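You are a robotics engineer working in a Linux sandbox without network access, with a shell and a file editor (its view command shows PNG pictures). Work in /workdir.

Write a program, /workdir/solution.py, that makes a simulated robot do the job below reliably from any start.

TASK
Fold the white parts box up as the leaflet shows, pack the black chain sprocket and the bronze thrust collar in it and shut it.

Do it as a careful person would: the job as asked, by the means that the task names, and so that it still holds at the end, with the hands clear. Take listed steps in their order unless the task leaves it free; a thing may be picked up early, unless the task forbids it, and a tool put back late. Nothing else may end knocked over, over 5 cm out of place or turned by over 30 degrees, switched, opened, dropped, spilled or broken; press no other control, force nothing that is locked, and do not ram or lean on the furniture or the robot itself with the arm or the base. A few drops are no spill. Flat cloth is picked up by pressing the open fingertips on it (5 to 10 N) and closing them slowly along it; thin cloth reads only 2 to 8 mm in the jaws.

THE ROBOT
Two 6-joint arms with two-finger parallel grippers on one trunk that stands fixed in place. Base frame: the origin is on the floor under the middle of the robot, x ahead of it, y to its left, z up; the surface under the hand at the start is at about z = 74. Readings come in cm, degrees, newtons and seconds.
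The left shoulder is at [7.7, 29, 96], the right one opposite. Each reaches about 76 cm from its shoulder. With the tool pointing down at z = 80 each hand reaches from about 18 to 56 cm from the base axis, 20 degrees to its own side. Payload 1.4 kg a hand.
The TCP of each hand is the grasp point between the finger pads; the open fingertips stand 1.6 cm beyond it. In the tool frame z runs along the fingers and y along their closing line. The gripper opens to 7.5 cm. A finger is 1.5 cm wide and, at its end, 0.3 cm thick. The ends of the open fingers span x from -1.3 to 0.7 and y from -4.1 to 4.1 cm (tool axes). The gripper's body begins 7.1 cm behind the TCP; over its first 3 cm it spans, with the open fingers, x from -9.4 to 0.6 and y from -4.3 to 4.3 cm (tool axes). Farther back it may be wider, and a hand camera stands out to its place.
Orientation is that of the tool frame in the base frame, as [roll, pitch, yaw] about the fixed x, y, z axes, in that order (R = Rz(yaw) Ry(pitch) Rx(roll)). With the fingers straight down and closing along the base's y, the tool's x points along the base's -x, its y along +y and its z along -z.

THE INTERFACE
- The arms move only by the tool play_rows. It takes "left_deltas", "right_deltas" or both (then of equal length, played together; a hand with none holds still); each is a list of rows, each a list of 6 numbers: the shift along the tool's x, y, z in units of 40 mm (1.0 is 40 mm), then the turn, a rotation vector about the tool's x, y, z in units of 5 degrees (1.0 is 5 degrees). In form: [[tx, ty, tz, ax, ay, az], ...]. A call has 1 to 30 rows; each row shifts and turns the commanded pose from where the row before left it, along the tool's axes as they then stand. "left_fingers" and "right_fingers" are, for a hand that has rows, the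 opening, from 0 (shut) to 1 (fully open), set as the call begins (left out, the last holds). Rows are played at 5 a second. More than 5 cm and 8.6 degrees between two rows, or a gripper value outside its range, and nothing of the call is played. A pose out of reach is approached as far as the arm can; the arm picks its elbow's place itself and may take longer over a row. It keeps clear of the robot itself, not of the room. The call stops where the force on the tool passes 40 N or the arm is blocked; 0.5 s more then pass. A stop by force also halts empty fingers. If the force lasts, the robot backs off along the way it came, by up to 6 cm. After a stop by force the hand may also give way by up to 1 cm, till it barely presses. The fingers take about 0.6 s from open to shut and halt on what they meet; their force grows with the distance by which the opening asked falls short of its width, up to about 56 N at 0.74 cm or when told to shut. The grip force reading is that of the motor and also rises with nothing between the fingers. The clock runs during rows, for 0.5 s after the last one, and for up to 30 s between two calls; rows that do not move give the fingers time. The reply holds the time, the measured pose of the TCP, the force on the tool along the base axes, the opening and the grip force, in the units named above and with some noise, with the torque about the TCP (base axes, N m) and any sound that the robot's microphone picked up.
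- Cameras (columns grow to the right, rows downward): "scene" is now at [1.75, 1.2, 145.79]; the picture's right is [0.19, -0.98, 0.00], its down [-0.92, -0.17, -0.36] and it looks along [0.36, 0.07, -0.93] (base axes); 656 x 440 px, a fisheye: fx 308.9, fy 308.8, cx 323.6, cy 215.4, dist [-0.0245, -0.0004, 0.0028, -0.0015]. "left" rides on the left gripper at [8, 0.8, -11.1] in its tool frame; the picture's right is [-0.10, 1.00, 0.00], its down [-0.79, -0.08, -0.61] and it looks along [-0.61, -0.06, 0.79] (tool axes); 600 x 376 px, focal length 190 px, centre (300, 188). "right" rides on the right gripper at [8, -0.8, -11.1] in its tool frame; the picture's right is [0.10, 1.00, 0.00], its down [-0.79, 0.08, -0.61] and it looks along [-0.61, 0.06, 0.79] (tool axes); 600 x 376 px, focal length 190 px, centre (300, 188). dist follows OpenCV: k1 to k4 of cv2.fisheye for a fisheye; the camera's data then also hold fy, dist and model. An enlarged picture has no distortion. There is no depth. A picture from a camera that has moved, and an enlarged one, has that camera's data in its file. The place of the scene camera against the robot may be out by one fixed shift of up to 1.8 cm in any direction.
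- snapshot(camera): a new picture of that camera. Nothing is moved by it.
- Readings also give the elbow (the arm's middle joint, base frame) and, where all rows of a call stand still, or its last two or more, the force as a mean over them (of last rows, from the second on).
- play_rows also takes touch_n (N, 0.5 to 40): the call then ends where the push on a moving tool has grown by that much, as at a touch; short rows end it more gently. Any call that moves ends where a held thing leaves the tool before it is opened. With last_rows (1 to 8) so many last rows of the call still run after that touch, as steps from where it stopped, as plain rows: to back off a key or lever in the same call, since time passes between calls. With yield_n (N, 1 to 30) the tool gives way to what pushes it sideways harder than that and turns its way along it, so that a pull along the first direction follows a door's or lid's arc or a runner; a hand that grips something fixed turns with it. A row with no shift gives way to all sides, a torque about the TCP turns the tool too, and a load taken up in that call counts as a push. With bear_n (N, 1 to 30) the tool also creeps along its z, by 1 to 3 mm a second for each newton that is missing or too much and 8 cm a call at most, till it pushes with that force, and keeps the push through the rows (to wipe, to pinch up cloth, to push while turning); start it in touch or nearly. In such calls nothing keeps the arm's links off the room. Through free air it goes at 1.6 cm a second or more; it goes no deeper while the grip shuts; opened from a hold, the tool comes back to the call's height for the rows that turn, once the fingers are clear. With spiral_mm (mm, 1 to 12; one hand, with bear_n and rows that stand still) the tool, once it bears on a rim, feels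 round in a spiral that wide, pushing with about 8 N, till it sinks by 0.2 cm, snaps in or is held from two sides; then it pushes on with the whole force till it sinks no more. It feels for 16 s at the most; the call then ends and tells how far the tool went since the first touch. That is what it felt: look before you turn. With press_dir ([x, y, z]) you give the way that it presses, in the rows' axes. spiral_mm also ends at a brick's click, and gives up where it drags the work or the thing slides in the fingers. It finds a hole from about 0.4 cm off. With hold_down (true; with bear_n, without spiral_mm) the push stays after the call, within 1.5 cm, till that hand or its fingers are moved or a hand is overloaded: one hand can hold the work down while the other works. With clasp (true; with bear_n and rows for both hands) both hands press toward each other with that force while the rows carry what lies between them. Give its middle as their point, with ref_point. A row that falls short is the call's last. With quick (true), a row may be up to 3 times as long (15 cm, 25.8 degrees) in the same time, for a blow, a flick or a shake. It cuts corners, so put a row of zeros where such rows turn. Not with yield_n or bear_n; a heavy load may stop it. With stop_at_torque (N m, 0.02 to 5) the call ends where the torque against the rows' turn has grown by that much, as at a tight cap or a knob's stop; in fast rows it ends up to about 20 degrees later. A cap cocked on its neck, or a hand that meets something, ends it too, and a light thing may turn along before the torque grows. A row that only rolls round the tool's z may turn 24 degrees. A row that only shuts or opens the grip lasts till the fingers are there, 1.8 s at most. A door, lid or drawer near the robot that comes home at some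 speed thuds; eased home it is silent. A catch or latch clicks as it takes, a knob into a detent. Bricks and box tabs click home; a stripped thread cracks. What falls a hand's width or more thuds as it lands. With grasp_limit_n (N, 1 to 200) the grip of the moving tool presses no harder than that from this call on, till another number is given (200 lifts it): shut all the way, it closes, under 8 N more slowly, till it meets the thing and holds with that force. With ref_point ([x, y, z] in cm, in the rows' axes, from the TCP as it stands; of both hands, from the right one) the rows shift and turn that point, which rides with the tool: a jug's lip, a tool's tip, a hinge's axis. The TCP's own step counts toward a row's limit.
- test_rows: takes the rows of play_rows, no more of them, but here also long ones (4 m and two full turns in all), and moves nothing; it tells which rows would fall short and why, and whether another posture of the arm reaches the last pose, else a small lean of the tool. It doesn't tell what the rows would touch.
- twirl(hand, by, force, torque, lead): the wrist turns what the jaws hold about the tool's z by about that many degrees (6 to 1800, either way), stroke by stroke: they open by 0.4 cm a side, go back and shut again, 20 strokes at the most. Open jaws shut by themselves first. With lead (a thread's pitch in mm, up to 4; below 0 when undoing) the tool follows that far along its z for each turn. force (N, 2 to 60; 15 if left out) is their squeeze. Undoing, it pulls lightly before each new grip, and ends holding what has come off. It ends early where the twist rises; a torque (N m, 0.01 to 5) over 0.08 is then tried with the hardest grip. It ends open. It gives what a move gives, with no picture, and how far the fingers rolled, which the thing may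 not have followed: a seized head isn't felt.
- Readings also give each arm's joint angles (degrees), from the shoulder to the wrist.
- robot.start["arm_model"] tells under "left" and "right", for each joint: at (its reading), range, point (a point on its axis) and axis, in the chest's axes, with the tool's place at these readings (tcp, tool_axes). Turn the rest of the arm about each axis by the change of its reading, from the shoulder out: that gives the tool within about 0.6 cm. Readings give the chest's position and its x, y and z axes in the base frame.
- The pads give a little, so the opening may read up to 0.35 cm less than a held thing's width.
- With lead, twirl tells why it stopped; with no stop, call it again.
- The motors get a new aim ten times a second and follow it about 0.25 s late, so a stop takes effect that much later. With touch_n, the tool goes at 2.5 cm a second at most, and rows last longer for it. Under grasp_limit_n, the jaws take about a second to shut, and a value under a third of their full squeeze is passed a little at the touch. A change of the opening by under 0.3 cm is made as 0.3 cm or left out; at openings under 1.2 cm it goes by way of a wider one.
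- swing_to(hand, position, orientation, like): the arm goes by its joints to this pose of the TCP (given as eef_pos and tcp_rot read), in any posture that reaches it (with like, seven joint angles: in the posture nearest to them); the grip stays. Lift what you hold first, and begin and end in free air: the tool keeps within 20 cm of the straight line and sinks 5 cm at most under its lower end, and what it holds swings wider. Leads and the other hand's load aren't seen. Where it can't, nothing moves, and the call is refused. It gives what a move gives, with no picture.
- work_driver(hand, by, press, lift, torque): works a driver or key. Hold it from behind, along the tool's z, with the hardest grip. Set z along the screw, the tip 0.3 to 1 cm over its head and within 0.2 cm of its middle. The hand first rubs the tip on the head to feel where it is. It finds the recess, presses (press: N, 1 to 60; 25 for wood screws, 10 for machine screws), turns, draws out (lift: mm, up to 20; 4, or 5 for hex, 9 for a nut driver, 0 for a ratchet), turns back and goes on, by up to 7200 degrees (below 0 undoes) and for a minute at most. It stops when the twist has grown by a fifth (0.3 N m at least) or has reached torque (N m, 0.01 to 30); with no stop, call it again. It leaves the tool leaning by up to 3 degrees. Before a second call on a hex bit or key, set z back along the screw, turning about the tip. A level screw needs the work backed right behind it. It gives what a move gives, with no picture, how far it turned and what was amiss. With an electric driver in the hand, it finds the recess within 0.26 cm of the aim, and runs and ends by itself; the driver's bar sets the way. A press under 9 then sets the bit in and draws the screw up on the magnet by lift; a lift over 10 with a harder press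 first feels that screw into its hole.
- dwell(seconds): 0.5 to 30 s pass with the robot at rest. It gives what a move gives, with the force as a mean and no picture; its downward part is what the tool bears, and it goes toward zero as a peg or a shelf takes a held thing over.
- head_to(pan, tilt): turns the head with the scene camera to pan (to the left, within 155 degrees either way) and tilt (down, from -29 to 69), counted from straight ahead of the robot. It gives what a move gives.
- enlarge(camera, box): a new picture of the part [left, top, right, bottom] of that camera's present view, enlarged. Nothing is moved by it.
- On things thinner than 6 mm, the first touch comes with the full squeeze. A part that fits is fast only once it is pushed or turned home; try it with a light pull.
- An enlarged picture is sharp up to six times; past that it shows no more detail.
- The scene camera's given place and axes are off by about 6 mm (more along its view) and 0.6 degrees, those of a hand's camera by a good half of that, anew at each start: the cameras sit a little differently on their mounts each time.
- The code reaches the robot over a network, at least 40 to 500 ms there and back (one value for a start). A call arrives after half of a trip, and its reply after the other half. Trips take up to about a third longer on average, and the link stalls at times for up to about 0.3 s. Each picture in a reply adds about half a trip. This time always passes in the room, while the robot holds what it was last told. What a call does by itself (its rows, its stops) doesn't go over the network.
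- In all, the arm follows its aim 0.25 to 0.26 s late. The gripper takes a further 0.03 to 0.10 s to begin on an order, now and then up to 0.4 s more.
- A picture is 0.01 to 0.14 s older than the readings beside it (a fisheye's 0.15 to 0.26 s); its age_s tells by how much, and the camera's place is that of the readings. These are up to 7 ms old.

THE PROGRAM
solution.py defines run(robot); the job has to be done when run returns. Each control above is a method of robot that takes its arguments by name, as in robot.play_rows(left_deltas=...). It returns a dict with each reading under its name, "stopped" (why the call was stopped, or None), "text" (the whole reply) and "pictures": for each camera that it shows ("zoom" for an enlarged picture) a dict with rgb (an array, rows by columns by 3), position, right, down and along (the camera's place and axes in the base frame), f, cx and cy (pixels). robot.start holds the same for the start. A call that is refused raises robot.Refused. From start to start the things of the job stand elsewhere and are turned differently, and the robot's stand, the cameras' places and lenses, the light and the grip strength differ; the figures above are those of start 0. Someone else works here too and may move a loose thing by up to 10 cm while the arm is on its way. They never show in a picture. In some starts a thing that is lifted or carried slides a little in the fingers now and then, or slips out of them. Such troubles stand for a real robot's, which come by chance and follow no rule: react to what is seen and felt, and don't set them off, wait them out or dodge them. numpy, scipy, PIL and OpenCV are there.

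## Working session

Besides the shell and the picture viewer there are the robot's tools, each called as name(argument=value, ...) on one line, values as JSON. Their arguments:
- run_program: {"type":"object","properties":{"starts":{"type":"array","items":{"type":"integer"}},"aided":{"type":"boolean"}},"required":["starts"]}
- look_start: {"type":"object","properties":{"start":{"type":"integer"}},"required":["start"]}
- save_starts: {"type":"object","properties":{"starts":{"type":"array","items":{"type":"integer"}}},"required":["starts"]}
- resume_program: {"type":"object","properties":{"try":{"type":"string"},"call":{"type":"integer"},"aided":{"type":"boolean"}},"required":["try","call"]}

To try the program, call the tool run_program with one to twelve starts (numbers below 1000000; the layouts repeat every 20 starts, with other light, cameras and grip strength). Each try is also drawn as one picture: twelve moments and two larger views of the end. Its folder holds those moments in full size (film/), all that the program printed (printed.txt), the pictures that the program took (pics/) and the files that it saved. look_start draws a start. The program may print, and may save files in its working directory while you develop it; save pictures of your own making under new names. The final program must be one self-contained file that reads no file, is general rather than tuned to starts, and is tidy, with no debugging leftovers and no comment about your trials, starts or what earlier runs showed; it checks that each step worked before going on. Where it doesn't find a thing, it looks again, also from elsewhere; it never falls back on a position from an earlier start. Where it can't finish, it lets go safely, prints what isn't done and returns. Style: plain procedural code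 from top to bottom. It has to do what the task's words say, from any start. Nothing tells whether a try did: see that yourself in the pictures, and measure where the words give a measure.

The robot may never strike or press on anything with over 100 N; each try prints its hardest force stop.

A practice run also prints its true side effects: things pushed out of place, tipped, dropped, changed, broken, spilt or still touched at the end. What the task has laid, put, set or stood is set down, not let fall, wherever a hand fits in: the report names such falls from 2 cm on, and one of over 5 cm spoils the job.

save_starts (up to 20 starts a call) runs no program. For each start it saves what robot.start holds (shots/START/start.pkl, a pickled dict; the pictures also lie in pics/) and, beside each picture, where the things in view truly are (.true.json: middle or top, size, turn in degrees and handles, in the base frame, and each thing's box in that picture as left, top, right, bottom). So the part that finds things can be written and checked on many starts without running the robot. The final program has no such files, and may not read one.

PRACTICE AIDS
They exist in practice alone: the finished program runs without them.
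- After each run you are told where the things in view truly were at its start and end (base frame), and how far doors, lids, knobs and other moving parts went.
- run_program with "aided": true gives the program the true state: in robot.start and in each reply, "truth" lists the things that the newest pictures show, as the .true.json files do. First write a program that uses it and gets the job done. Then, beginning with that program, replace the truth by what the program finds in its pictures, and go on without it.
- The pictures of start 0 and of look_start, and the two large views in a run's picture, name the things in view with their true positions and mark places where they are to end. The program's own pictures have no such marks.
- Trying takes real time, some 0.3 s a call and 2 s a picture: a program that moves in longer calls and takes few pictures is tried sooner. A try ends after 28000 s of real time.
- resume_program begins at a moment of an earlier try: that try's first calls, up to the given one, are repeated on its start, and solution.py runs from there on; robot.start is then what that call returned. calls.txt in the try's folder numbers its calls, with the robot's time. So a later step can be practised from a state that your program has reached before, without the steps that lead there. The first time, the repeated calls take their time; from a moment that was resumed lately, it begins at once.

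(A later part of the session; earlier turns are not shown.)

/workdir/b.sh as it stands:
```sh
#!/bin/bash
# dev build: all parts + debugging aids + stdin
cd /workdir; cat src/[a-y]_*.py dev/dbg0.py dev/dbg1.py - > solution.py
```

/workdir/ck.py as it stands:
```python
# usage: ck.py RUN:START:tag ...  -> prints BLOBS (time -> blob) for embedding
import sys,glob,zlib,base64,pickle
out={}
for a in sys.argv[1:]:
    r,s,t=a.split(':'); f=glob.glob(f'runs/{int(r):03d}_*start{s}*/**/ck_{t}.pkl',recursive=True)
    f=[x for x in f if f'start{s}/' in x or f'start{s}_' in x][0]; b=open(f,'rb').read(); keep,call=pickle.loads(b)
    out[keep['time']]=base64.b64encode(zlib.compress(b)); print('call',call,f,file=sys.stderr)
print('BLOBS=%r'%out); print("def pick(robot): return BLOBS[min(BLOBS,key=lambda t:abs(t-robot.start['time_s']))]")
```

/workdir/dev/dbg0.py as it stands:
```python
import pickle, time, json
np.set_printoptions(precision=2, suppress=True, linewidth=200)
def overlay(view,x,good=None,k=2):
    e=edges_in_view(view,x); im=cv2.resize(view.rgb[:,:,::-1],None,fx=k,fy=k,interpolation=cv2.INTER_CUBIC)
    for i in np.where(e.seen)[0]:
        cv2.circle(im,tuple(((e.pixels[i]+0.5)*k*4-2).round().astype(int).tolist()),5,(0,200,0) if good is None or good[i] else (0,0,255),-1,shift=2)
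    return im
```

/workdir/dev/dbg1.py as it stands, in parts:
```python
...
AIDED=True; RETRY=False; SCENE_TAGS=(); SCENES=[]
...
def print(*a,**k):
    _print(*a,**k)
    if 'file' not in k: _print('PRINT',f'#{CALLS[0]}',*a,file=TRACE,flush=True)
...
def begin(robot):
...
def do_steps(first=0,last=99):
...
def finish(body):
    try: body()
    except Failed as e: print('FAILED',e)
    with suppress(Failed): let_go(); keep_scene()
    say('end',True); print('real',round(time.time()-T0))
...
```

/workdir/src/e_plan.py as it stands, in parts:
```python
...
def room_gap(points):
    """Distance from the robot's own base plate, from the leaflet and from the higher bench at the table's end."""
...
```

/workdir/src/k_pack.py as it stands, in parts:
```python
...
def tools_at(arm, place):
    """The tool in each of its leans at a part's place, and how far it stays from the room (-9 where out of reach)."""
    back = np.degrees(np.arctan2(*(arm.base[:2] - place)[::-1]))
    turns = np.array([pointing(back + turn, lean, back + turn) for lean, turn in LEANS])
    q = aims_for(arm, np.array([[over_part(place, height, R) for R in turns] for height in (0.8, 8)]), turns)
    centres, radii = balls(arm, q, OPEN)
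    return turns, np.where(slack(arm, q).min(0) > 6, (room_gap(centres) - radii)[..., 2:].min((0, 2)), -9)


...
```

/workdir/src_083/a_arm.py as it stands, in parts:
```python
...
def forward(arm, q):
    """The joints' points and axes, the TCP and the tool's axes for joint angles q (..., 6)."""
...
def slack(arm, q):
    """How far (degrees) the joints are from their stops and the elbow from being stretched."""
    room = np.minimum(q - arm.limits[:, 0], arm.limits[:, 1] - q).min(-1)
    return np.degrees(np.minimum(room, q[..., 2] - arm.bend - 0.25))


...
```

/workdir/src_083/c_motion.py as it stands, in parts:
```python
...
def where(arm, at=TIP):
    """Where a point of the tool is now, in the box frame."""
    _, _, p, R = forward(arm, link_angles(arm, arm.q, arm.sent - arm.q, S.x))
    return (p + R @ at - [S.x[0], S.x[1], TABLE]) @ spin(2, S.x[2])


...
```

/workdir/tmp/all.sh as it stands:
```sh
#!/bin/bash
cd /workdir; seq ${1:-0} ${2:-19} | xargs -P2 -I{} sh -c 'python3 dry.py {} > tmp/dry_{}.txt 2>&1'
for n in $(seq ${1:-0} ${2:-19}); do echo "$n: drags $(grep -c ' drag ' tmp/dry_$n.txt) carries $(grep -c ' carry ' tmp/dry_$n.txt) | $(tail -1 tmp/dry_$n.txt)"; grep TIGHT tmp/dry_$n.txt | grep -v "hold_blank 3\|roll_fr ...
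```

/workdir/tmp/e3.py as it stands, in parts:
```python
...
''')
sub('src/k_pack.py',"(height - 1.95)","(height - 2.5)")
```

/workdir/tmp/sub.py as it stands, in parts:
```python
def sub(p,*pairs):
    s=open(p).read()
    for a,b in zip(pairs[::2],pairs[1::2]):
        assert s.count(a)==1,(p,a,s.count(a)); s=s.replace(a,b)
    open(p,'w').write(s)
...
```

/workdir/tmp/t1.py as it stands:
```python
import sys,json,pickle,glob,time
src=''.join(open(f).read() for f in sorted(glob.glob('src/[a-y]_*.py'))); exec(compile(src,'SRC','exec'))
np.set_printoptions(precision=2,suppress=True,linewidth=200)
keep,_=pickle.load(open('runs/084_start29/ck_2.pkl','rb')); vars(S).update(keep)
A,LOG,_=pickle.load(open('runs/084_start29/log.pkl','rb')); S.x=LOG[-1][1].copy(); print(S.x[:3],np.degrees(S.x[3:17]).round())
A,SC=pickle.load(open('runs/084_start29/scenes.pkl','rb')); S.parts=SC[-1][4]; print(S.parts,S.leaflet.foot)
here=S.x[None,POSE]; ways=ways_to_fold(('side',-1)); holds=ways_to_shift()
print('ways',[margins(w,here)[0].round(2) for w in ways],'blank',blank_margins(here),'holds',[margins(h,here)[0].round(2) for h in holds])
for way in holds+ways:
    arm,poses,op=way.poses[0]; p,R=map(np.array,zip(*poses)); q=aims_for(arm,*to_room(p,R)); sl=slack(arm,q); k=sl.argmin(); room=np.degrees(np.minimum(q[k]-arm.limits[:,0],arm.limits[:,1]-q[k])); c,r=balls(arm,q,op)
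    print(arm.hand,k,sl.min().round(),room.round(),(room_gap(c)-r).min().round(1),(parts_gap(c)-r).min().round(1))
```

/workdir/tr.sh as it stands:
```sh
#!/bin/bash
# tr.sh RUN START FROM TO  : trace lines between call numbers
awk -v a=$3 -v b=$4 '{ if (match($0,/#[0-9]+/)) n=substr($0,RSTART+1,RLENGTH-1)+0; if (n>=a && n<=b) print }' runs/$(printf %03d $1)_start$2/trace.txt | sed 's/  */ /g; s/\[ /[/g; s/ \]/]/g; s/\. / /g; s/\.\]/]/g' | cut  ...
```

```bash
cd /workdir && export OMP_NUM_THREADS=1; ./tr.sh 83 31 24 60 230 | grep -v "^ >>" | cut -c1-210 | head -30; sed -n 28,40p runs/083_start31/calls.txt | cut -c1-100; python3 tmp/t1.py 2>&1 | tail -3; (bash tmp/all.sh | grep -v TIGHT) 2>&1 | cut -c1-120
```

```text
#24 park:3 r [15.8 -56.2 23.5] d [0.1 -0.1 0.6] F [2 -0 2] op 7.50 g 0 B[28.4, 18.3, 74.1],-17,0
room 19.0 -39.5 [59.5 31.25 74] 22.256172 [-0.02 -1 0] [array([36.33, -6.35]), array([26.89, -12.19])] [[36.8, -6.3], [27.3, -12.2]]
mount [-0.02 -0.04 0.49] [0.13 0.2 -0.16] [-0.95 -0.61 0.13 3.29 -1.97 -1.2]
mount [0.45 -0.01 -0.01] [-0.09 0.27 -0.05] [1.87 -1.3 -0.3 -4.85 0.61 -1.69]
#25 travel:9 r [6.1 -30.7 8] d [-0.4 0.3 0.1] F [-0 1 0] op 7.50 g 0 B[28.4, 18.3, 74.1],-17,0
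#27 take:13 r [8.2 -29.4 5.5] d [-0 0.1 -0.1] F [-3 -3 0] op 7.50 g 0 tip [29.3 -11.3 79.4] est [[36.3, -6.4], [29.3, -11.5]] bla[36.8, -6.3, 74.8]t0 bro[18.6, -8.1, 74.8]t0
PRINT #28 a part isn't where it was; trying again
#30 let_go:10 r [8.3 -29.3 5.5] d [0 0.1 -0.1] F [-3 -3 0] op 7.50 g 0 B[28.4, 18.3, 74.1],-17,0
#31 let_go:11 r [8.3 -29.3 8] d [-0 0.1 0.2] F [1 -0 -2] op 7.50 g 0 B[28.4, 18.3, 74.1],-17,0
#32 rise:5 r [8.3 -29.3 9] d [0 -0 -0.1] F [-0 0 -3] op 7.50 g 0 B[28.4, 18.3, 74.1],-17,0
#33 park:3 r [15.1 -53.8 23.5] d [-0.1 0.3 0.4] F [-0 1 -2] op 7.50 g 0 B[28.4, 18.3, 74.1],-17,0
== 50 #34 let_go B[28.4, 18.3, 74.1],-17,0
 look 9 #36 s ok=True 210/0.95 dpose [-1.4 -0.2] -0.2 {} 0.1s B[28.4, 18.3, 74.1],-17,0
#43 travel:9 r [15.2 -21.1 8] d [-0.5 0.3 -0] F [-3 -4 1] op 7.50 g 0 B[28.4, 18.3, 74.1],-17,0
#45 take:13 r [17.9 -19 5.5] d [-0.3 -0.1 0.3] F [-4 -5 0] op 7.50 g 0 tip [38.3 -5.4 79.7] est [[38.5, -5.4]] bla[36.8, -6.3, 74.8]t0 bro[18.6, -8.1, 74.8]t0
#47 take:13 r [18 -18.9 2.5] d [-0.2 0 0.2] F [-0 1 2] op 7.50 g 0 tip [38.4 -5.3 76.6] est [[38.5, -5.4]] bla[36.8, -6.3, 74.8]t0 bro[18.6, -8.1, 74.8]t0
#48 steer:2 r [18 -18.9 0.9] d [-0.2 0.1 0.3] F [-1 1 1] op 7.50 g 0 tip [38.4 -5.3 75.1] est [[38.5, -5.4]] bla[36.8, -6.3, 74.8]t0 bro[18.6, -8.1, 74.8]t0
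#49 steer:6 r [18.1 -19.1 0.8] d [0 0.2 0.4] F [-1 0 2] op 7.50 g 0 tip [38.7 -5.4 75] est [[38.5, -5.4]] bla[36.8, -6.3, 74.8]t0 bro[18.6, -8.1, 74.8]t0
#50 take:16 r [18.1 -19.1 0.8] d [-0.1 0.1 0] F [1 1 4] op 2.73 g 11 tip [38.6 -5.5 74.7] est [[38.5, -5.4]] bla[36.9, -6.5, 74.8]t0 bro[18.6, -8.1, 74.8]t0
#51 take:18 r [18.1 -19.1 0.8] d [-0.1 0.1 0] F [-0 1 1] op 3.63 g 0 tip [38.6 -5.5 74.7] est [[38.5, -5.4]] bla[36.9, -6.5, 74.8]t0 bro[18.6, -8.1, 74.8]t0
#52 take:21 r [18.1 -19.1 0.3] d [0 0.1 0.4] F [-0 -0 9] op 3.63 g 0 tip [38.6 -5.5 74.5] est [[38.5, -5.4]] bla[36.9, -6.5, 74.8]t0 bro[18.6, -8.1, 74.8]t0
#53 take:23 r [18.1 -19.1 0.3] d [0.1 0.1 0.4] F [-1 -1 8] op 2.73 g 12 tip [38.7 -5.5 74.6] est [[38.5, -5.4]] bla[37.0, -6.5, 74.8]t0 bro[18.6, -8.1, 74.8]t0
#54 take:23 r [18.1 -19.1 0.3] d [0.1 0.1 0.4] F [-1 -0 9] op 2.67 g 45 tip [38.7 -5.5 74.6] est [[38.5, -5.4]] bla[37.0, -6.5, 74.8]t0 bro[18.6, -8.1, 74.8]t0
#55 convey:4 r [18.1 -19.1 2] d [-0.2 -0.4 -0.8] F [-0 -0 -4] op 2.67 g 46 tip [38.3 -5.8 75.3] est [[38.5, -5.4]] bla[36.7, -6.8, 75.5]t1 bro[18.6, -8.1, 74.8]t0
#56 convey:4 r [18 -18.9 2.7] d [-0.5 -0.1 -0.7] F [-0 -0 -4] op 2.67 g 45 tip [38 -5.1 76.1] est [[38.5, -5.4]] bla[36.5, -6.3, 76.3]t1 bro[18.6, -8.1, 74.8]t0
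#57 convey:4 r [17.1 -48.2 2.7] d [0.1 -0.2 -0.1] F [3 1 -2] op 2.67 g 45 tip [29.1 -33.2 76.6] est [[38.5, -5.4]] bla[26.6, -33.7, 77.0]t0 bro[18.6, -8.1, 74.8]t0
#58 convey:4 r [17.1 -48.2 2.2] d [0.1 -0.2 -0.2] F [1 1 2] op 2.67 g 45 tip [29 -33.2 76] est [[38.5, -5.4]] bla[26.6, -33.7, 76.3]t1 bro[18.6, -8.1, 74.8]t0
#59 steer:2 r [17.1 -48.2 1.8] d [0.1 -0.2 -0.1] F [1 1 2] op 2.67 g 45 tip [29.1 -33.2 75.6] est [[38.5, -5.4]] bla[26.6, -33.7, 76.0]t0 bro[18.6, -8.1, 74.8]t0
#60 steer:6 r [17 -48.1 1.9] d [0 -0 -0.1] F [3 -0 -3] op 2.67 g 45 tip [29.1 -32.8 75.8] est [[38.5, -5.4]] bla[26.7, -33.4, 76.2]t0 bro[18.6, -8.1, 74.8]t0
28 42.8 s snapshot
29 44.0 s swing_to
30 45.2 s play_rows
31 46.3 s play_rows
32 47.1 s play_rows
33 49.5 s play_rows
34 50.3 s swing_to
35 51.3 s head_to
36 51.4 s snapshot
37 52.7 s head_to
38 52.7 s snapshot
39 54.2 s head_to
40 54.3 s snapshot
    here=S.x[None,POSE]; ways=ways_to_fold(('side',-1)); holds=ways_to_shift()
                                                               ~~~~~~~~~~~~~^^
TypeError: ways_to_shift() missing 1 required positional argument: 'by_wall'
0: drags 0 carries 2 | 879s 388 shut_lid lid l cpu 0.1
1: drags 1 carries 2 | 887s 393 shut_lid lid l cpu 0.2
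2: drags 0 carries 1 | 845s 377 shut_lid lid l cpu 0.2
3: drags 1 carries 2 | 884s 392 shut_lid lid l cpu 0.2
4: drags 1 carries 2 | 885s 390 shut_lid lid l cpu 0.1
5: drags 0 carries 2 | 874s 383 shut_lid lid l cpu 0.1
6: drags 1 carries 3 | 895s 398 shut_lid lid l cpu 0.3
7: drags 1 carries 2 | 892s 394 shut_lid lid l cpu 0.1
8: drags 1 carries 3 | 890s 397 shut_lid lid l cpu 2.3
9: drags 1 carries 2 | 891s 392 shut_lid lid l cpu 0.2
10: drags 0 carries 2 | 871s 385 shut_lid lid l cpu 0.1
11: drags 1 carries 2 | 890s 392 shut_lid lid l cpu 0.1
12: drags 0 carries 3 | 881s 391 shut_lid lid l cpu 0.3
13: drags 0 carries 1 | 853s 377 shut_lid lid l cpu 0.2
14: drags 1 carries 1 | 866s 383 shut_lid lid l cpu 0.1
15: drags 1 carries 2 | 879s 390 shut_lid lid l cpu 0.1
16: drags 1 carries 2 | 885s 392 shut_lid lid l cpu 0.1
17: drags 1 carries 1 | 877s 387 shut_lid lid l cpu 0.1
18: drags 1 carries 4 | 903s 399 shut_lid lid r cpu 1.6
19: drags 1 carries 1 | 869s 387 shut_lid lid l cpu 0.1
```

```bash
cd /workdir && export OMP_NUM_THREADS=1; (python3 ck.py 83:31:0; cat <<'E'
def run(robot):
    global RETRY, AIDED, make_arm
    RETRY=True; AIDED=False
    if 'arm_model' not in robot.start:
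        keep,_=pickle.loads(zlib.decompress(base64.b64decode(pick(robot)))); make_arm=lambda start,hand: keep['arms'][hand]
    finish(lambda:(begin(robot),do_steps(0,1)))
E
) | ./b.sh
```

```text
call 66 runs/083_start31/ck_0.pkl
```

resume_program(try="083_start31", call=34, aided=true)

```text
start 31: the program ran to its end; ended at 213 s after 140 calls; force stops 0; side effects: none; picture: runs/085_start31/film.png
truly, at the start (base frame, cm): white parts box middle [28.4, 18.3, 74.1], turned -17.0 degrees; black chain sprocket middle [36.8, -6.3, 74.8], turned 120.0 degrees; white parts box inside top [28.4, 18.4, 74.3], turned -17.0 degrees; bronze thrust collar middle [27.3, -12.2, 74.8], turned -147.0 degrees; white parts box back wall middle [31.5, 28.2, 74.1], turned to -0.0 degrees (shut 90.0, open 0.0); white parts box right back ear middle [41.4, 25.0, 74.1], turned to 0.0 degrees (shut 90.0, open 0.0); white parts box right side middle [38.3, 15.2, 74.1], turned to -0.0 degrees (shut 90.0, open 0.0); white parts box left back ear middle [21.5, 31.2, 74.1], turned to 0.0 degrees (shut 90.0, open 0.0); white parts box lid middle [34.4, 37.7, 74.1], turned to 0.0 degrees (shut 90.0, open 0.0); white parts box left side middle [18.4, 21.4, 74.1], turned to -0.0 degrees (shut 90.0, open 0.0); white parts box right lid wing middle [43.4, 35.2, 74.1], turned to 0.0 degrees (shut 90.0, open 0.0); white parts box left lid wing middle [25.7, 40.8, 74.1], turned to 0.0 degrees (shut 90.0, open 0.0); white parts box front wall middle [25.3, 8.3, 74.1], turned to -0.0 degrees (shut 90.0, open 0.0); white parts box right front ear middle [35.2, 5.4, 74.1], turned to -0.0 degrees (shut 90.0, open 0.0); white parts box wall top middle [24.3, 5.4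, 74.1], turned to -0.0 degrees (shut 90.0, open 0.0); white parts box left front ear middle [15.4, 11.6, 74.1], turned to -0.0 degrees (shut 90.0, open 0.0)
truly, at the end (base frame, cm): white parts box middle [28.4, 18.3, 74.1], turned -17.0 degrees; black chain sprocket middle [36.8, -6.3, 74.8], turned 120.0 degrees; white parts box inside top [28.4, 18.4, 74.3], turned -17.0 degrees; bronze thrust collar middle [18.6, -8.1, 74.8], turned -146.0 degrees; white parts box left lid wing middle [25.7, 40.8, 74.1], turned to 0.0 degrees (shut 90.0, open 0.0); white parts box lid middle [34.4, 37.7, 74.1], turned to 0.0 degrees (shut 90.0, open 0.0); white parts box left back ear middle [21.5, 31.2, 74.1], turned to 0.0 degrees (shut 90.0, open 0.0); white parts box back wall middle [31.5, 28.2, 74.1], turned to -0.0 degrees (shut 90.0, open 0.0); white parts box lid flap middle [37.3, 46.7, 74.1], turned to 0.0 degrees (shut 90.0, open 0.0); white parts box right lid wing middle [43.4, 35.2, 74.1], turned to 0.0 degrees (shut 90.0, open 0.0); white parts box left side middle [18.4, 21.4, 74.1], turned to -0.0 degrees (shut 90.0, open 0.0); white parts box right back ear middle [41.4, 25.0, 74.1], turned to 0.0 degrees (shut 90.0, open 0.0); white parts box right side middle [38.3, 15.2, 74.1], turned to -0.0 degrees (shut 90.0, open 0.0); white parts box left front ear middle [15.4, 11.6, 74.1], turned to -0.0 degrees (shut 90.0, open 0.0); white parts box front wall middle [25.3, 8.3, 74.1], turned to -0.0 degrees (shut 90.0, open 0.0); white parts box wall top middle [24.3, 5.4, 74.1], turned to -0.0 degrees (shut 90.0, open 0.0)
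truly, parts that move: white parts box back wall turns from 90 (shut) to 0 (open) degrees: -0 at the start, -0 to -0 on the way, -0 at the end; white parts box right back ear turns from 90 (shut) to 0 (open) degrees: 0 at the start, 0 to 0 on the way, 0 at the end; white parts box right side turns from 90 (shut) to 0 (open) degrees: -0 at the start, -0 to -0 on the way, -0 at the end; white parts box left back ear turns from 90 (shut) to 0 (open) degrees: 0 at the start, 0 to 0 on the way, 0 at the end; white parts box lid turns from 90 (shut) to 0 (open) degrees: 0 at the start, 0 to 0 on the way, 0 at the end; white parts box left side turns from 90 (shut) to 0 (open) degrees: -0 at the start, -0 to -0 on the way, -0 at the end; white parts box right lid wing turns from 90 (shut) to 0 (open) degrees: 0 at the start, 0 to 0 on the way, 0 at the end; white parts box left lid wing turns from 90 (shut) to 0 (open) degrees: 0 at the start, 0 to 0 on the way, 0 at the end
a part is out of reach; trying again
a part isn't where it was; trying again
a part isn't where it was; trying again
a part isn't where it was; trying again
a part isn't where it was; trying again
FAILED a part isn't where it was
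213 #140 end  B[28.4, 18.3, 74.1],-17,0
real 150
```

```bash
cd /workdir && ./tr.sh 85 31 0 75 230 | grep -v "^ >>\|calibrate\|park\|let_go:" | cut -c1-200 | head -40; ls runs/085_start31/pics | head -40 | tr '\n' ' '
```

```text
 look 0 #4 s ok=True 234/0.75 dpose [-0.2 0.1] -0.5 {} 0.5s B[28.4, 18.3, 74.1],-17,0
#11 along_plate:3 r [11.9 -38.6 12] d [-0 -0.1 0.1] F [0 -0 2] op 7.50 g 0 B[28.4, 18.3, 74.1],-17,0
 look 1 #15 l ok=True 180/0.99 dpose [-1.2 -0.5] -0.4 {} 0.3s B[28.4, 18.3, 74.1],-17,0
 look 2 #17 l ok=True 94/0.89 dpose [-1.3 -0.6] -0.4 {} 0.4s B[28.4, 18.3, 74.1],-17,0
 look 3 #19 l ok=True 145/0.99 dpose [-1.4 -0.4] -0.4 {} 0.2s B[28.4, 18.3, 74.1],-17,0
 look 4 #21 l ok=True 74/0.85 dpose [-1.4 -0.2] -0.5 {} 0.4s B[28.4, 18.3, 74.1],-17,0
 look 5 #24 r ok=True 212/1.00 dpose [0.8 0.7] 1.7 {} 0.7s B[28.4, 18.3, 74.1],-17,0
 look 6 #26 r ok=True 61/0.95 dpose [0.9 0.8] 1.4 {} 0.5s B[28.4, 18.3, 74.1],-17,0
 look 7 #28 r ok=True 187/1.00 dpose [0.7 0.7] 1.9 {} 0.3s B[28.4, 18.3, 74.1],-17,0
 look 8 #30 r ok=True 53/0.82 dpose [0.8 0.7] 1.5 {} 0.3s B[28.4, 18.3, 74.1],-17,0
room 19.0 -39.0 [59.5 31.25 74] 22.256172 [-0.02 -1 0] [array([36.36, -6.34]), array([17.8 , -8.56])] [[36.8, -6.3], [18.6, -8.1]]
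mount [-0.03 -0.06 0.51] [0.15 0.17 -0.25] [-0.95 -0.4 -0.22 3.4 -1.99 -1.31]
mount [0.44 -0.02 -0] [-0.04 0.22 -0.14] [1.79 -1.3 -0.24 -4.91 0.56 -1.42]
PRINT #31 a part is out of reach; trying again
== 98 #33 let_go B[28.4, 18.3, 74.1],-17,0
 look 9 #35 s ok=True 211/0.94 dpose [-1.2 -0.3] -0.2 {} 0.3s B[28.4, 18.3, 74.1],-17,0
#42 along_plate:3 r [12.7 -37.9 12] d [-0 0.1 -0.2] F [-0 -1 1] op 7.50 g 0 B[28.4, 18.3, 74.1],-17,0
#45 travel:9 r [2.2 -26.4 8] d [-0.4 -0.3 -0.3] F [0 1 2] op 7.50 g 0 B[28.4, 18.3, 74.1],-17,0
#47 take:12 r [2.1 -26 5.5] d [-0.1 -0.3 0] F [3 3 -1] op 7.50 g 0 tip [21.3 -7.7 79.6] est [[35.3, -6.7], [21.2, -7.6]] bla[36.8, -6.3, 74.8]t0 bro[18.6, -8.1, 74.8]t0
PRINT #48 a part isn't where it was; trying again
#52 rise:5 r [2.3 -25.8 9] d [0.1 0 -0] F [-1 1 -3] op 7.50 g 0 B[28.4, 18.3, 74.1],-17,0
== 121 #54 let_go B[28.4, 18.3, 74.1],-17,0
 look 10 #56 s ok=True 212/0.95 dpose [-1.3 -0.3] -0.2 {} 0.3s B[28.4, 18.3, 74.1],-17,0
#63 along_plate:3 r [12.7 -37.9 12] d [-0.3 0.3 -0.1] F [0 0 2] op 7.50 g 0 B[28.4, 18.3, 74.1],-17,0
#66 travel:9 r [2.1 -26.4 8] d [-0.3 -0.4 -0.1] F [-0 -0 2] op 7.50 g 0 B[28.4, 18.3, 74.1],-17,0
#68 take:12 r [2.1 -26 5.5] d [0 -0.2 -0.1] F [2 3 -1] op 7.50 g 0 tip [21.4 -7.6 79.5] est [[35.4, -6.7], [21.2, -7.6]] bla[36.8, -6.3, 74.8]t0 bro[18.6, -8.1, 74.8]t0
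PRINT #69 a part isn't where it was; trying again
#73 rise:5 r [2.3 -25.8 9] d [0.2 0 -0.2] F [-1 0 -2] op 7.50 g 0 B[28.4, 18.3, 74.1],-17,0
== 144 #75 let_go B[28.4, 18.3, 74.1],-17,0
047_scene.json 047_scene.png 049_scene.json 049_scene.png 051_scene.json 051_scene.png 053_scene.json 053_scene.png 055_right.json 055_right.png 059_left.json 059_left.png 061_left.json 061_left.png 064_left.json 064_left.png 066_left.json 066_left.png 070_right.json 070_right.png 073_right.json 073_right.png 075_right.json 075_right.png 078_right.json 078_right.png 084_scene.json 084_scene.png 086_scene.json 086_scene.png 088_scene.json 088_scene.png 090_scene.json 090_scene.png 092_right.json 092_right.png 096_right.json 096_right.png 098_right.json 098_right.png 
```

```bash
cd /workdir/runs/085_start31/pics && python3 -c "
import cv2,numpy as np
a=[cv2.imread(f) for f in ('092_right.png','096_right.png','098_right.png')]; s=cv2.resize(cv2.imread('086_scene.png'),(600,376))
cv2.imwrite('/workdir/tmp/a.png',np.vstack([np.hstack(a[:2]),np.hstack([a[2],s])]))"
```

```text
(no output)
```

View /workdir/tmp/a.png

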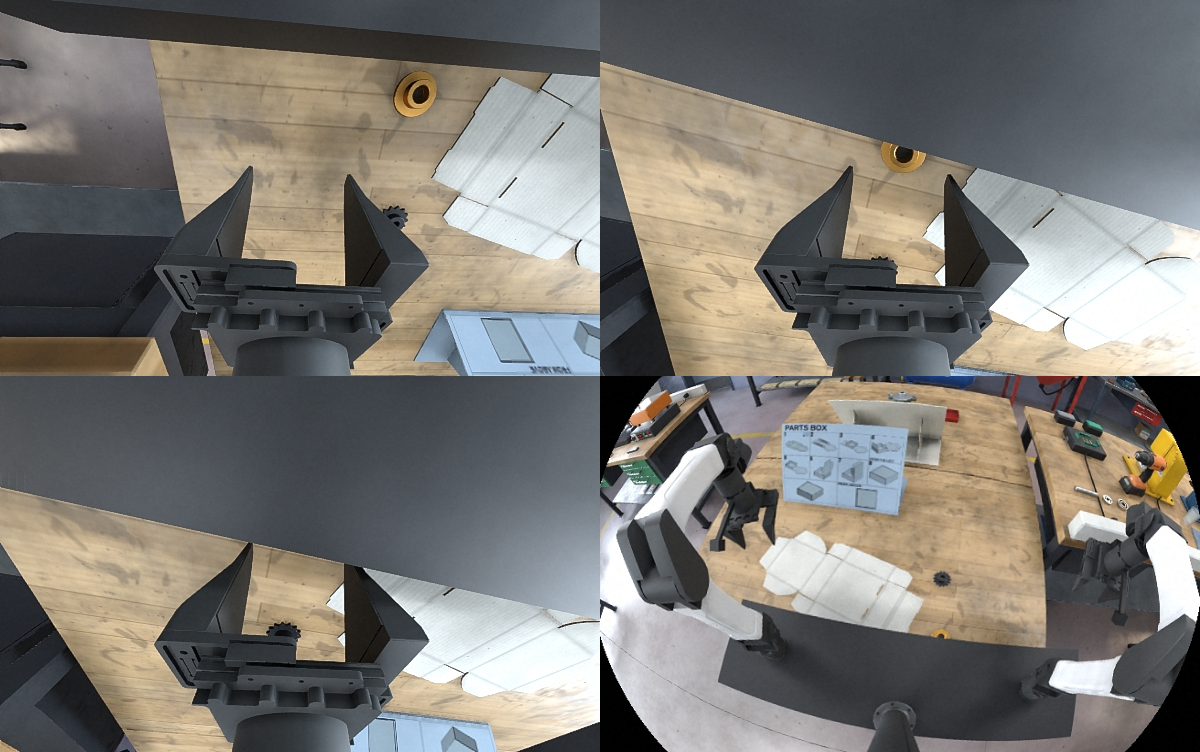

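```bash
cd /workdir && export OMP_NUM_THREADS=1; cat > tmp/e4.py <<'E'
import sys; sys.path.insert(0,'tmp')
from sub import *
sub('src/k_pack.py',"""    return turns, np.where(slack(arm, q).min(0) > 6, (room_gap(centres) - radii)[..., 2:].min((0, 2)), -9)
""","""    sight = room_gap(forward(arm, q[1])[2] + turns @ [5.5, 0, -2.5])  # the camera has to see past the base plate
    gaps = np.minimum((room_gap(centres) - radii)[..., 2:].min((0, 2)), sight)
    return turns, np.where(slack(arm, q).min(0) > 6, gaps, -9)
""")
E
python3 tmp/e4.py; cat tmp/m2.py | head -20; python3 dry.py 11 "
arm=S.arms['right']
for y in (-8,-20,-30):
  for x in (18,19,20,21.2,23,25,27,29):
    t,g=tools_at(arm,np.array([x,y])); good=g>np.clip(g.max()-.3,-.5,1.2); print(x,y,LEANS[good.argmax()] if good.any() else None,g[good.argmax()].round(1),end=' | ')
  print()
"
```

```text
arm=S.arms['right']
for y in (-22,-2): q=aims_for(arm,np.array([28,y,TABLE+12]),pointing(180,15,0)); c,r=balls(arm,q,OPEN); print(slack(arm,q),(room_gap(c)-r).min())
for x in (17,18,18.6,20,22,25,30,45,55,62,66,70):
  o=[]
  for y in (-42,-30,-22,-15,-8,0,8):
    t,g=tools_at(arm,np.array([x,y]))
    try: R=grips(arm,np.array([x,y]))[1]; k=np.argmin(abs(t-R).sum((1,2))); o.append(f'{LEANS[k][0]:3d}/{LEANS[k][1]:3d} {g[k]:.1f}')
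    except Failed: o.append('     ---    ')
  print(x,' | '.join(o))
S.parts=[np.array([18.6,-8.1]),np.array([36.,-6])]; t=time.time(); put_aside(); print(S.parts,time.time()-t)
parts [[37.0, -6.0], [27.0, -12.0]] [[50.0, -26.0], [29.0, -33.0]] 94
18 -8 None -5.0 | 19 -8 (-5, -70) 0.0 | 20 -8 (-10, -45) 0.9 | 21.2 -8 (-15, -45) 1.6 | 23 -8 (-10, -20) 1.8 | 25 -8 (0, 20) 1.7 | 27 -8 (0, 0) 2.2 | 29 -8 (0, 0) 3.7 | 
18 -20 (-15, -45) -0.5 | 19 -20 (-5, -45) 0.2 | 20 -20 (-15, -45) 1.1 | 21.2 -20 (-15, -20) 1.4 | 23 -20 (-10, 0) 1.6 | 25 -20 (0, 45) 1.6 | 27 -20 (0, 20) 2.0 | 29 -20 (0, 0) 2.2 | 
18 -30 (-5, 0) -0.3 | 19 -30 (-15, 0) 0.9 | 20 -30 (-20, 0) 1.6 | 21.2 -30 (-15, 0) 1.3 | 23 -30 (-10, 0) 1.6 | 25 -30 (0, 70) 1.7 | 27 -30 (0, 45) 2.0 | 29 -30 (0, 0) 1.6 | 
```

```bash
cd /workdir && export OMP_NUM_THREADS=1; (python3 ck.py 83:31:0; cat <<'E'
def run(robot):
    global RETRY, AIDED, make_arm
    RETRY=True; AIDED=False
    if 'arm_model' not in robot.start:
        keep,_=pickle.loads(zlib.decompress(base64.b64decode(pick(robot)))); make_arm=lambda start,hand: keep['arms'][hand]
    finish(lambda:(begin(robot),))
E
) | ./b.sh
```

```text
call 66 runs/083_start31/ck_0.pkl
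```

resume_program(try="083_start31", call=34, aided=true)

```text
start 31: the program ran to its end; ended at 260 s after 162 calls; force stops 0; side effects: none; picture: runs/086_start31/film.png
truly, at the start (base frame, cm): white parts box middle [28.4, 18.3, 74.1], turned -17.0 degrees; black chain sprocket middle [36.8, -6.3, 74.8], turned 120.0 degrees; white parts box inside top [28.4, 18.4, 74.3], turned -17.0 degrees; bronze thrust collar middle [27.3, -12.2, 74.8], turned -147.0 degrees; white parts box back wall middle [31.5, 28.2, 74.1], turned to -0.0 degrees (shut 90.0, open 0.0); white parts box right back ear middle [41.4, 25.0, 74.1], turned to 0.0 degrees (shut 90.0, open 0.0); white parts box right side middle [38.3, 15.2, 74.1], turned to -0.0 degrees (shut 90.0, open 0.0); white parts box left back ear middle [21.5, 31.2, 74.1], turned to 0.0 degrees (shut 90.0, open 0.0); white parts box lid middle [34.4, 37.7, 74.1], turned to 0.0 degrees (shut 90.0, open 0.0); white parts box left side middle [18.4, 21.4, 74.1], turned to -0.0 degrees (shut 90.0, open 0.0); white parts box right lid wing middle [43.4, 35.2, 74.1], turned to 0.0 degrees (shut 90.0, open 0.0); white parts box left lid wing middle [25.7, 40.8, 74.1], turned to 0.0 degrees (shut 90.0, open 0.0); white parts box front wall middle [25.3, 8.3, 74.1], turned to -0.0 degrees (shut 90.0, open 0.0); white parts box right front ear middle [35.2, 5.4, 74.1], turned to -0.0 degrees (shut 90.0, open 0.0); white parts box wall top middle [24.3, 5.4, 74.1], turned to -0.0 degrees (shut 90.0, open 0.0); white parts box left front ear middle [15.4, 11.6, 74.1], turned to -0.0 degrees (shut 90.0, open 0.0)
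truly, at the end (base frame, cm): white parts box middle [28.4, 18.3, 74.1], turned -17.0 degrees; black chain sprocket middle [47.6, -27.6, 74.8], turned 85.0 degrees; white parts box inside top [28.4, 18.4, 74.3], turned -17.0 degrees; bronze thrust collar middle [26.3, -33.3, 74.8], turned 156.0 degrees; white parts box left lid wing middle [25.7, 40.8, 74.1], turned to 0.0 degrees (shut 90.0, open 0.0); white parts box lid middle [34.4, 37.7, 74.1], turned to 0.0 degrees (shut 90.0, open 0.0); white parts box left back ear middle [21.5, 31.2, 74.1], turned to 0.0 degrees (shut 90.0, open 0.0); white parts box back wall middle [31.5, 28.2, 74.1], turned to -0.0 degrees (shut 90.0, open 0.0); white parts box lid flap middle [37.3, 46.7, 74.1], turned to 0.0 degrees (shut 90.0, open 0.0); white parts box right lid wing middle [43.4, 35.2, 74.1], turned to 0.0 degrees (shut 90.0, open 0.0); white parts box left side middle [18.4, 21.4, 74.1], turned to -0.0 degrees (shut 90.0, open 0.0); white parts box right back ear middle [41.4, 25.0, 74.1], turned to 0.0 degrees (shut 90.0, open 0.0); white parts box right side middle [38.3, 15.2, 74.1], turned to -0.0 degrees (shut 90.0, open 0.0); white parts box left front ear middle [15.4, 11.6, 74.1], turned to -0.0 degrees (shut 90.0, open 0.0); white parts box front wall middle [25.3, 8.3, 74.1], turned to -0.0 degrees (shut 90.0, open 0.0); white parts box wall top middle [24.3, 5.4, 74.1], turned to -0.0 degrees (shut 90.0, open 0.0)
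truly, parts that move: white parts box back wall turns from 90 (shut) to 0 (open) degrees: -0 at the start, -0 to -0 on the way, -0 at the end; white parts box right back ear turns from 90 (shut) to 0 (open) degrees: 0 at the start, 0 to 0 on the way, 0 at the end; white parts box right side turns from 90 (shut) to 0 (open) degrees: -0 at the start, -0 to -0 on the way, -0 at the end; white parts box left back ear turns from 90 (shut) to 0 (open) degrees: 0 at the start, 0 to 0 on the way, 0 at the end; white parts box lid turns from 90 (shut) to 0 (open) degrees: 0 at the start, 0 to 0 on the way, 0 at the end; white parts box left side turns from 90 (shut) to 0 (open) degrees: -0 at the start, -0 to -0 on the way, -0 at the end; white parts box right lid wing turns from 90 (shut) to 0 (open) degrees: 0 at the start, 0 to 0 on the way, 0 at the end; white parts box left lid wing turns from 90 (shut) to 0 (open) degrees: 0 at the start, 0 to 0 on the way, 0 at the end
a part is out of reach; trying again
a part isn't where it was; trying again
a part isn't where it was; trying again
a part isn't where it was; trying again
a part isn't where it was; trying again
259 #162 end  B[28.4, 18.3, 74.1],-17,0
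real 214
```

```bash
cd /workdir; ./tr.sh 86 31 30 170 230 | grep -v "^ >>\|calibrate\|park\|let_go\|rise\|look" | sed 's/ B\[.*//; s/ d \[[^]]*\]//' | cut -c1-175 | head -42
```

```text
room 19.0 -39.5 [59.5 31.25 74] 22.256172 [-0.02 -1 0] [array([36.33, -6.35]), array([17.75, -8.55])] [[36.8, -6.3], [18.6, -8.1]]
mount [-0.09 -0.05 0.48] [0.26 0.33 -0.29] [-0.82 -0.8 0.17 3.25 -1.81 -1.1]
mount [0.46 0 0.01] [0 0.19 -0.11] [1.8 -1.34 -0.36 -4.67 0.42 -2.13]
PRINT #31 a part is out of reach; trying again
#42 along_plate:3 r [12.8 -37.9 12] F [0 -0 2] op 7.50 g 0
#45 travel:9 r [2 -26.4 8] F [0 0 2] op 7.50 g 0
PRINT #46 a part isn't where it was; trying again
#58 along_plate:3 r [12.8 -37.9 12] F [0 1 2] op 7.50 g 0
#61 travel:9 r [2 -26.4 8] F [0 -1 1] op 7.50 g 0
PRINT #62 a part isn't where it was; trying again
#74 along_plate:3 r [12.8 -37.9 12] F [0 -1 1] op 7.50 g 0
#77 travel:9 r [2 -26.4 8] F [1 0 1] op 7.50 g 0
PRINT #78 a part isn't where it was; trying again
#90 along_plate:3 r [12.8 -37.9 12] F [0 -0 2] op 7.50 g 0
#93 travel:9 r [2.1 -26.5 8] F [1 0 1] op 7.50 g 0
PRINT #94 a part isn't where it was; trying again
#106 along_plate:3 r [12.8 -37.9 12] F [-1 0 1] op 7.50 g 0
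#109 travel:9 r [1.9 -26.4 8] F [-0 0 1] op 7.50 g 0
#111 take:12 r [2.6 -25.8 5.5] F [-3 -4 1] op 7.50 g 0 tip [22.1 -7.1 79.4] est [[35.3, -6.6], [21.1, -7.5]] bla[36.8, -6.3, 74.8]t0 bro[18.6, -8.1, 74.8]t0
#113 take:12 r [1.6 -26.1 2.5] F [1 -0 2] op 7.50 g 0 tip [20.7 -7.2 76.5] est [[35.3, -6.6], [20.8, -7.4]] bla[36.8, -6.3, 74.8]t0 bro[18.6, -8.1, 74.8]t0
#114 steer:2 r [1.2 -26.3 0.8] F [1 0 2] op 7.50 g 0 tip [20.2 -7.3 74.8] est [[35.3, -6.6], [20.8, -7.4]] bla[36.8, -6.3, 74.8]t0 bro[18.6, -8.1, 74.8]t0
#115 take:16 r [1.2 -26.3 0.8] F [2 0 4] op 5.05 g 17 tip [20 -7.2 74.7] est [[35.3, -6.6], [20.8, -7.4]] bla[36.8, -6.3, 74.8]t0 bro[18.5, -7.8, 74.8]t0
#116 take:18 r [1.2 -26.3 1.3] F [1 -1 -2] op 5.77 g 0 tip [19.9 -7.3 75.5] est [[35.3, -6.6], [20.8, -7.4]] bla[36.8, -6.3, 74.8]t0 bro[18.4, -7.9, 74.8]t0
#117 take:16 r [1.2 -26.3 1.3] F [-1 -1 -0] op 3.10 g 17 tip [20 -7.2 75.6] est [[35.3, -6.6], [20.8, -7.4]] bla[36.8, -6.3, 74.8]t0 bro[18.4, -7.9, 74.8]t0
#118 take:18 r [1.2 -26.3 1.3] F [0 -1 -2] op 3.81 g 0 tip [20 -7.2 75.6] est [[35.3, -6.6], [20.8, -7.4]] bla[36.8, -6.3, 74.8]t0 bro[18.4, -7.9, 74.8]t0
#119 take:21 r [1.2 -26.3 0.8] F [2 1 8] op 3.81 g 0 tip [20.3 -6.9 74.9] est [[35.3, -6.6], [20.8, -7.4]] bla[36.8, -6.3, 74.8]t0 bro[18.4, -7.9, 74.8]t0
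#120 take:23 r [1.2 -26.3 0.8] F [3 0 10] op 3.13 g 9 tip [20.3 -7 74.9] est [[35.3, -6.6], [20.8, -7.4]] bla[36.8, -6.3, 74.8]t0 bro[18.3, -7.7, 74.8]t0
#121 take:23 r [1.2 -26.3 0.8] F [1 0 10] op 3.07 g 44 tip [20.3 -7 74.9] est [[35.3, -6.6], [20.8, -7.4]] bla[36.8, -6.3, 74.8]t0 bro[18.3, -7.7, 74.8]t0
#122 convey:4 r [1.2 -26.3 2] F [1 -0 -4] op 3.07 g 45 tip [20.3 -6.9 75.9] est [[35.3, -6.6], [20.8, -7.4]] bla[36.8, -6.3, 74.8]t0 bro[18.5, -7.6, 75.7]t0
#123 convey:4 r [1.6 -26.1 2.7] F [-1 0 -4] op 3.07 g 45 tip [20.9 -7.2 76.5] est [[35.3, -6.6], [20.8, -7.4]] bla[36.8, -6.3, 74.8]t0 bro[18.9, -7.8, 76.3]t0
#124 convey:4 r [17 -48.2 2.7] F [-3 0 0] op 3.07 g 45 tip [29 -33.4 76.4] est [[35.3, -6.6], [20.8, -7.4]] bla[36.8, -6.3, 74.8]t0 bro[26.5, -33.6, 76.6]t1
#125 convey:4 r [17 -48.2 2.2] F [-0 -0 1] op 3.07 g 45 tip [29 -33.3 75.8] est [[35.3, -6.6], [20.8, -7.4]] bla[36.8, -6.3, 74.8]t0 bro[26.6, -33.7, 75.9]t1
#126 steer:2 r [17 -48.2 1.8] F [0 -0 1] op 3.07 g 45 tip [29 -33.3 75.4] est [[35.3, -6.6], [20.8, -7.4]] bla[36.8, -6.3, 74.8]t0 bro[26.6, -33.7, 75.6]t1
#127 steer:6 r [16.9 -48 2] F [3 -1 -4] op 3.07 g 45 tip [28.9 -32.9 75.8] est [[35.3, -6.6], [20.8, -7.4]] bla[36.8, -6.3, 74.8]t0 bro[26.4, -33.3, 75.9]t0
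#128 convey:4 r [16.9 -48 1.6] F [-0 -0 1] op 3.07 g 45 tip [29 -32.9 75.1] est [[35.3, -6.6], [20.8, -7.4]] bla[36.8, -6.3, 74.8]t0 bro[26.6, -33.3, 75.3]t1
#129 convey:4 r [16.9 -48 1.1] F [0 -1 1] op 3.07 g 45 tip [29.1 -32.9 74.8] est [[35.3, -6.6], [20.8, -7.4]] bla[36.8, -6.3, 74.8]t0 bro[26.6, -33.3, 75.0]t1
#130 convey:4 r [16.9 -48 0.7] F [1 -2 5] op 3.07 g 45 tip [29.1 -32.9 74.7] est [[35.3, -6.6], [20.8, -7.4]] bla[36.8, -6.3, 74.8]t0 bro[26.6, -33.2, 74.8]t0
#131 convey:4 r [16.9 -48 0.2] F [2 -2 8] op 3.07 g 45 tip [29.1 -32.9 74.7] est [[35.3, -6.6], [20.8, -7.4]] bla[36.8, -6.3, 74.8]t0 bro[26.6, -33.2, 74.8]t0
#132 set_down:9 r [16.9 -48 0.2] F [2 -1 9] op 4.28 g 0 tip [29.2 -32.6 74.7] est [[35.3, -6.6], [20.8, -7.4]] bla[36.8, -6.3, 74.8]t0 bro[26.3, -33.3, 74.8]t0
#133 set_down:11 r [18.8 -49.3 8.7] F [1 1 -2] op 4.28 g 0 tip [30.3 -34.8 82.8] est [[35.3, -6.6], [20.8, -7.4]] bla[36.8, -6.3, 74.8]t0 bro[26.3, -33.3, 74.8]t0
#134 travel:9 r [15.2 -21.1 8] F [-3 -2 -0] op 7.47 g 0
#136 take:12 r [17.8 -18.8 5.5] F [-4 -4 0] op 7.47 g 0 tip [38.5 -5.4 79.7] est [[38.4, -5.3], [29.0, -33.0]] bla[36.8, -6.3, 74.8]t0 bro[26.3, -33.3, 74.8]t0
```

```bash
cd /workdir/runs/086_start31/pics && ls | grep right.png | tr '\n' ' '; python3 -c "
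import cv2,numpy as np,glob
f=sorted(glob.glob('*right.png')); print(f[6],f[8],f[14],f[15])
a=[cv2.imread(x) for x in (f[6],f[8],f[14],f[15])]
cv2.imwrite('/workdir/tmp/a.png',np.vstack([np.hstack(a[:2]),np.hstack(a[2:])]))"
```

```text
056_right.png 071_right.png 074_right.png 076_right.png 079_right.png 093_right.png 097_right.png 111_right.png 115_right.png 128_right.png 131_right.png 145_right.png 148_right.png 162_right.png 165_right.png 167_right.png 194_right.png 196_right.png 097_right.png 115_right.png 165_right.png 167_right.png
```

View /workdir/tmp/a.png

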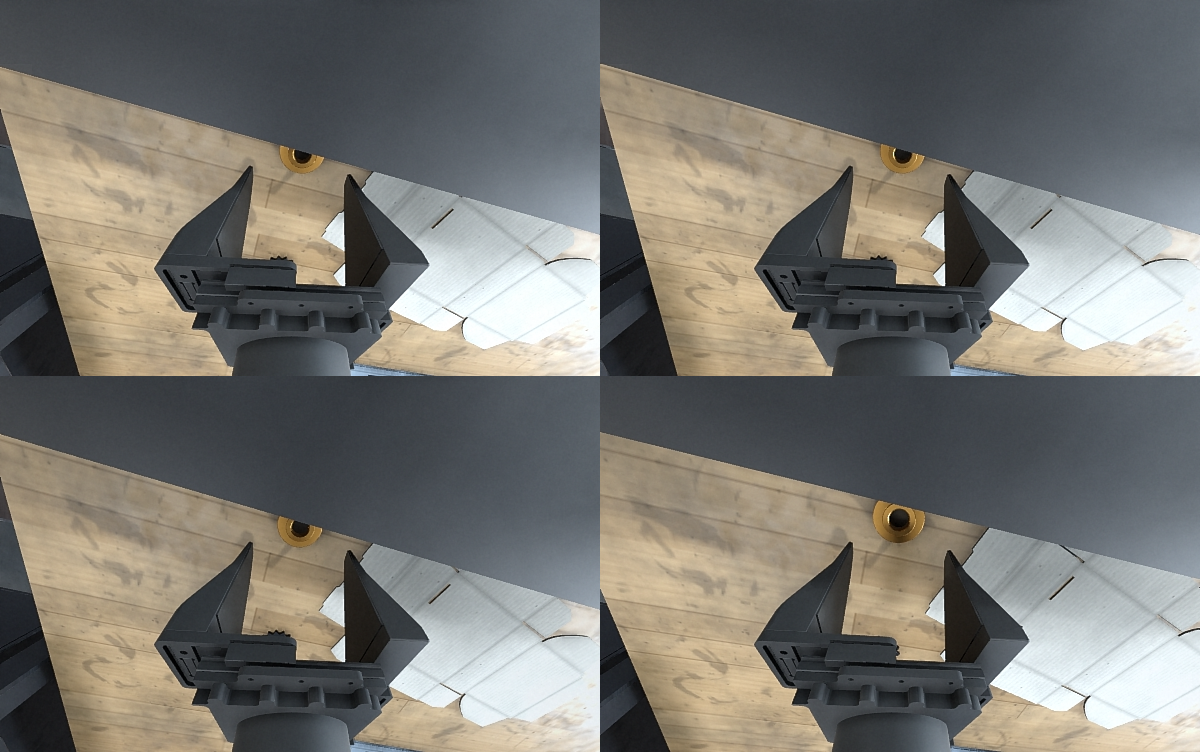

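```bash
cd /workdir && export OMP_NUM_THREADS=1; sed -i 's/turns @ \[5.5, 0, -2.5\])  # the camera/turns @ [7, 0, -2.5])  # the camera/' src/k_pack.py; python3 dry.py 11 "
arm=S.arms['right']
for y in (-8,-20,-30):
  for x in (18,19,20,21.2,23,25,27,29):
    t,g=tools_at(arm,np.array([x,y])); good=g>np.clip(g.max()-.3,-.5,1.2); print(x,y,LEANS[good.argmax()] if good.any() else None,g[good.argmax()].round(1),end=' | ')
  print()
"; grep -n "sight" src/k_pack.py
```

```text
parts [[37.0, -6.0], [27.0, -12.0]] [[50.0, -26.0], [29.0, -33.0]] 94
18 -8 None -5.0 | 19 -8 (-5, -70) 0.0 | 20 -8 (-10, -45) 1.0 | 21.2 -8 (-15, -45) 1.8 | 23 -8 (-10, -20) 1.6 | 25 -8 (0, 20) 1.7 | 27 -8 (0, 0) 2.2 | 29 -8 (0, 0) 3.7 | 
18 -20 (-15, -45) -0.5 | 19 -20 (-5, -45) 0.2 | 20 -20 (-15, -45) 1.2 | 21.2 -20 (-15, -20) 1.6 | 23 -20 (-10, 0) 1.3 | 25 -20 (0, 45) 1.6 | 27 -20 (0, 20) 2.0 | 29 -20 (0, 0) 2.2 | 
18 -30 (-5, 0) -0.3 | 19 -30 (-10, 0) 0.8 | 20 -30 (-15, 0) 1.5 | 21.2 -30 (-15, 0) 1.5 | 23 -30 (-10, 45) 1.6 | 25 -30 (0, 70) 1.7 | 27 -30 (0, 45) 2.0 | 29 -30 (0, 0) 1.6 | 
20:    sight = room_gap(forward(arm, q[1])[2] + turns @ [7, 0, -2.5])  # the camera has to see past the base plate
21:    gaps = np.minimum((room_gap(centres) - radii)[..., 2:].min((0, 2)), sight)
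```

```bash
cd /workdir && export OMP_NUM_THREADS=1; sed -i 's/sight = room_gap(forward(arm, q\[1\])\[2\] + turns @ \[7, 0, -2.5\])  # the camera/sight = room_gap(forward(arm, q[1])[2] + turns @ [6.5, 0, 1]) + 1.2  # the camera/' src/k_pack.py; python3 dry.py 11 "
arm=S.arms['right']
for y in (-8,-20,-30):
  for x in (18,19,20,21.2,23,25,27,29):
    t,g=tools_at(arm,np.array([x,y])); good=g>np.clip(g.max()-.3,-.5,1.2); print(x,y,LEANS[good.argmax()] if good.any() else None,g[good.argmax()].round(1),end=' | ')
  print()
"; cat tmp/run_all.py
```

```text
parts [[37.0, -6.0], [27.0, -12.0]] [[50.0, -26.0], [29.0, -33.0]] 94
18 -8 None -5.0 | 19 -8 (-25, -45) -0.0 | 20 -8 (-30, -45) 1.1 | 21.2 -8 (-25, -45) 1.7 | 23 -8 (-10, -20) 1.8 | 25 -8 (0, 20) 1.7 | 27 -8 (0, 0) 2.2 | 29 -8 (0, 0) 3.7 | 
18 -20 (-20, -45) -0.5 | 19 -20 (-25, -45) 0.3 | 20 -20 (-30, -45) 1.3 | 21.2 -20 (-25, -20) 1.7 | 23 -20 (-10, 0) 1.6 | 25 -20 (0, 45) 1.6 | 27 -20 (0, 20) 2.0 | 29 -20 (0, 0) 2.2 | 
18 -30 (-20, 0) -0.3 | 19 -30 (-30, 0) 0.9 | 20 -30 (-30, 0) 1.3 | 21.2 -30 (-25, 0) 1.6 | 23 -30 (-10, 20) 1.5 | 25 -30 (0, 70) 1.7 | 27 -30 (0, 45) 2.0 | 29 -30 (0, 0) 1.6 | 
def run(robot):
    global RETRY, AIDED
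    RETRY=True; AIDED=False
    finish(lambda:(begin(robot),do_steps(0,99)))
```

```bash
cd /workdir && export OMP_NUM_THREADS=1; ./b.sh < tmp/run_all.py; python3 -m py_compile solution.py && rm -rf src_087 && cp -r src src_087
```

```text
(no output)
```

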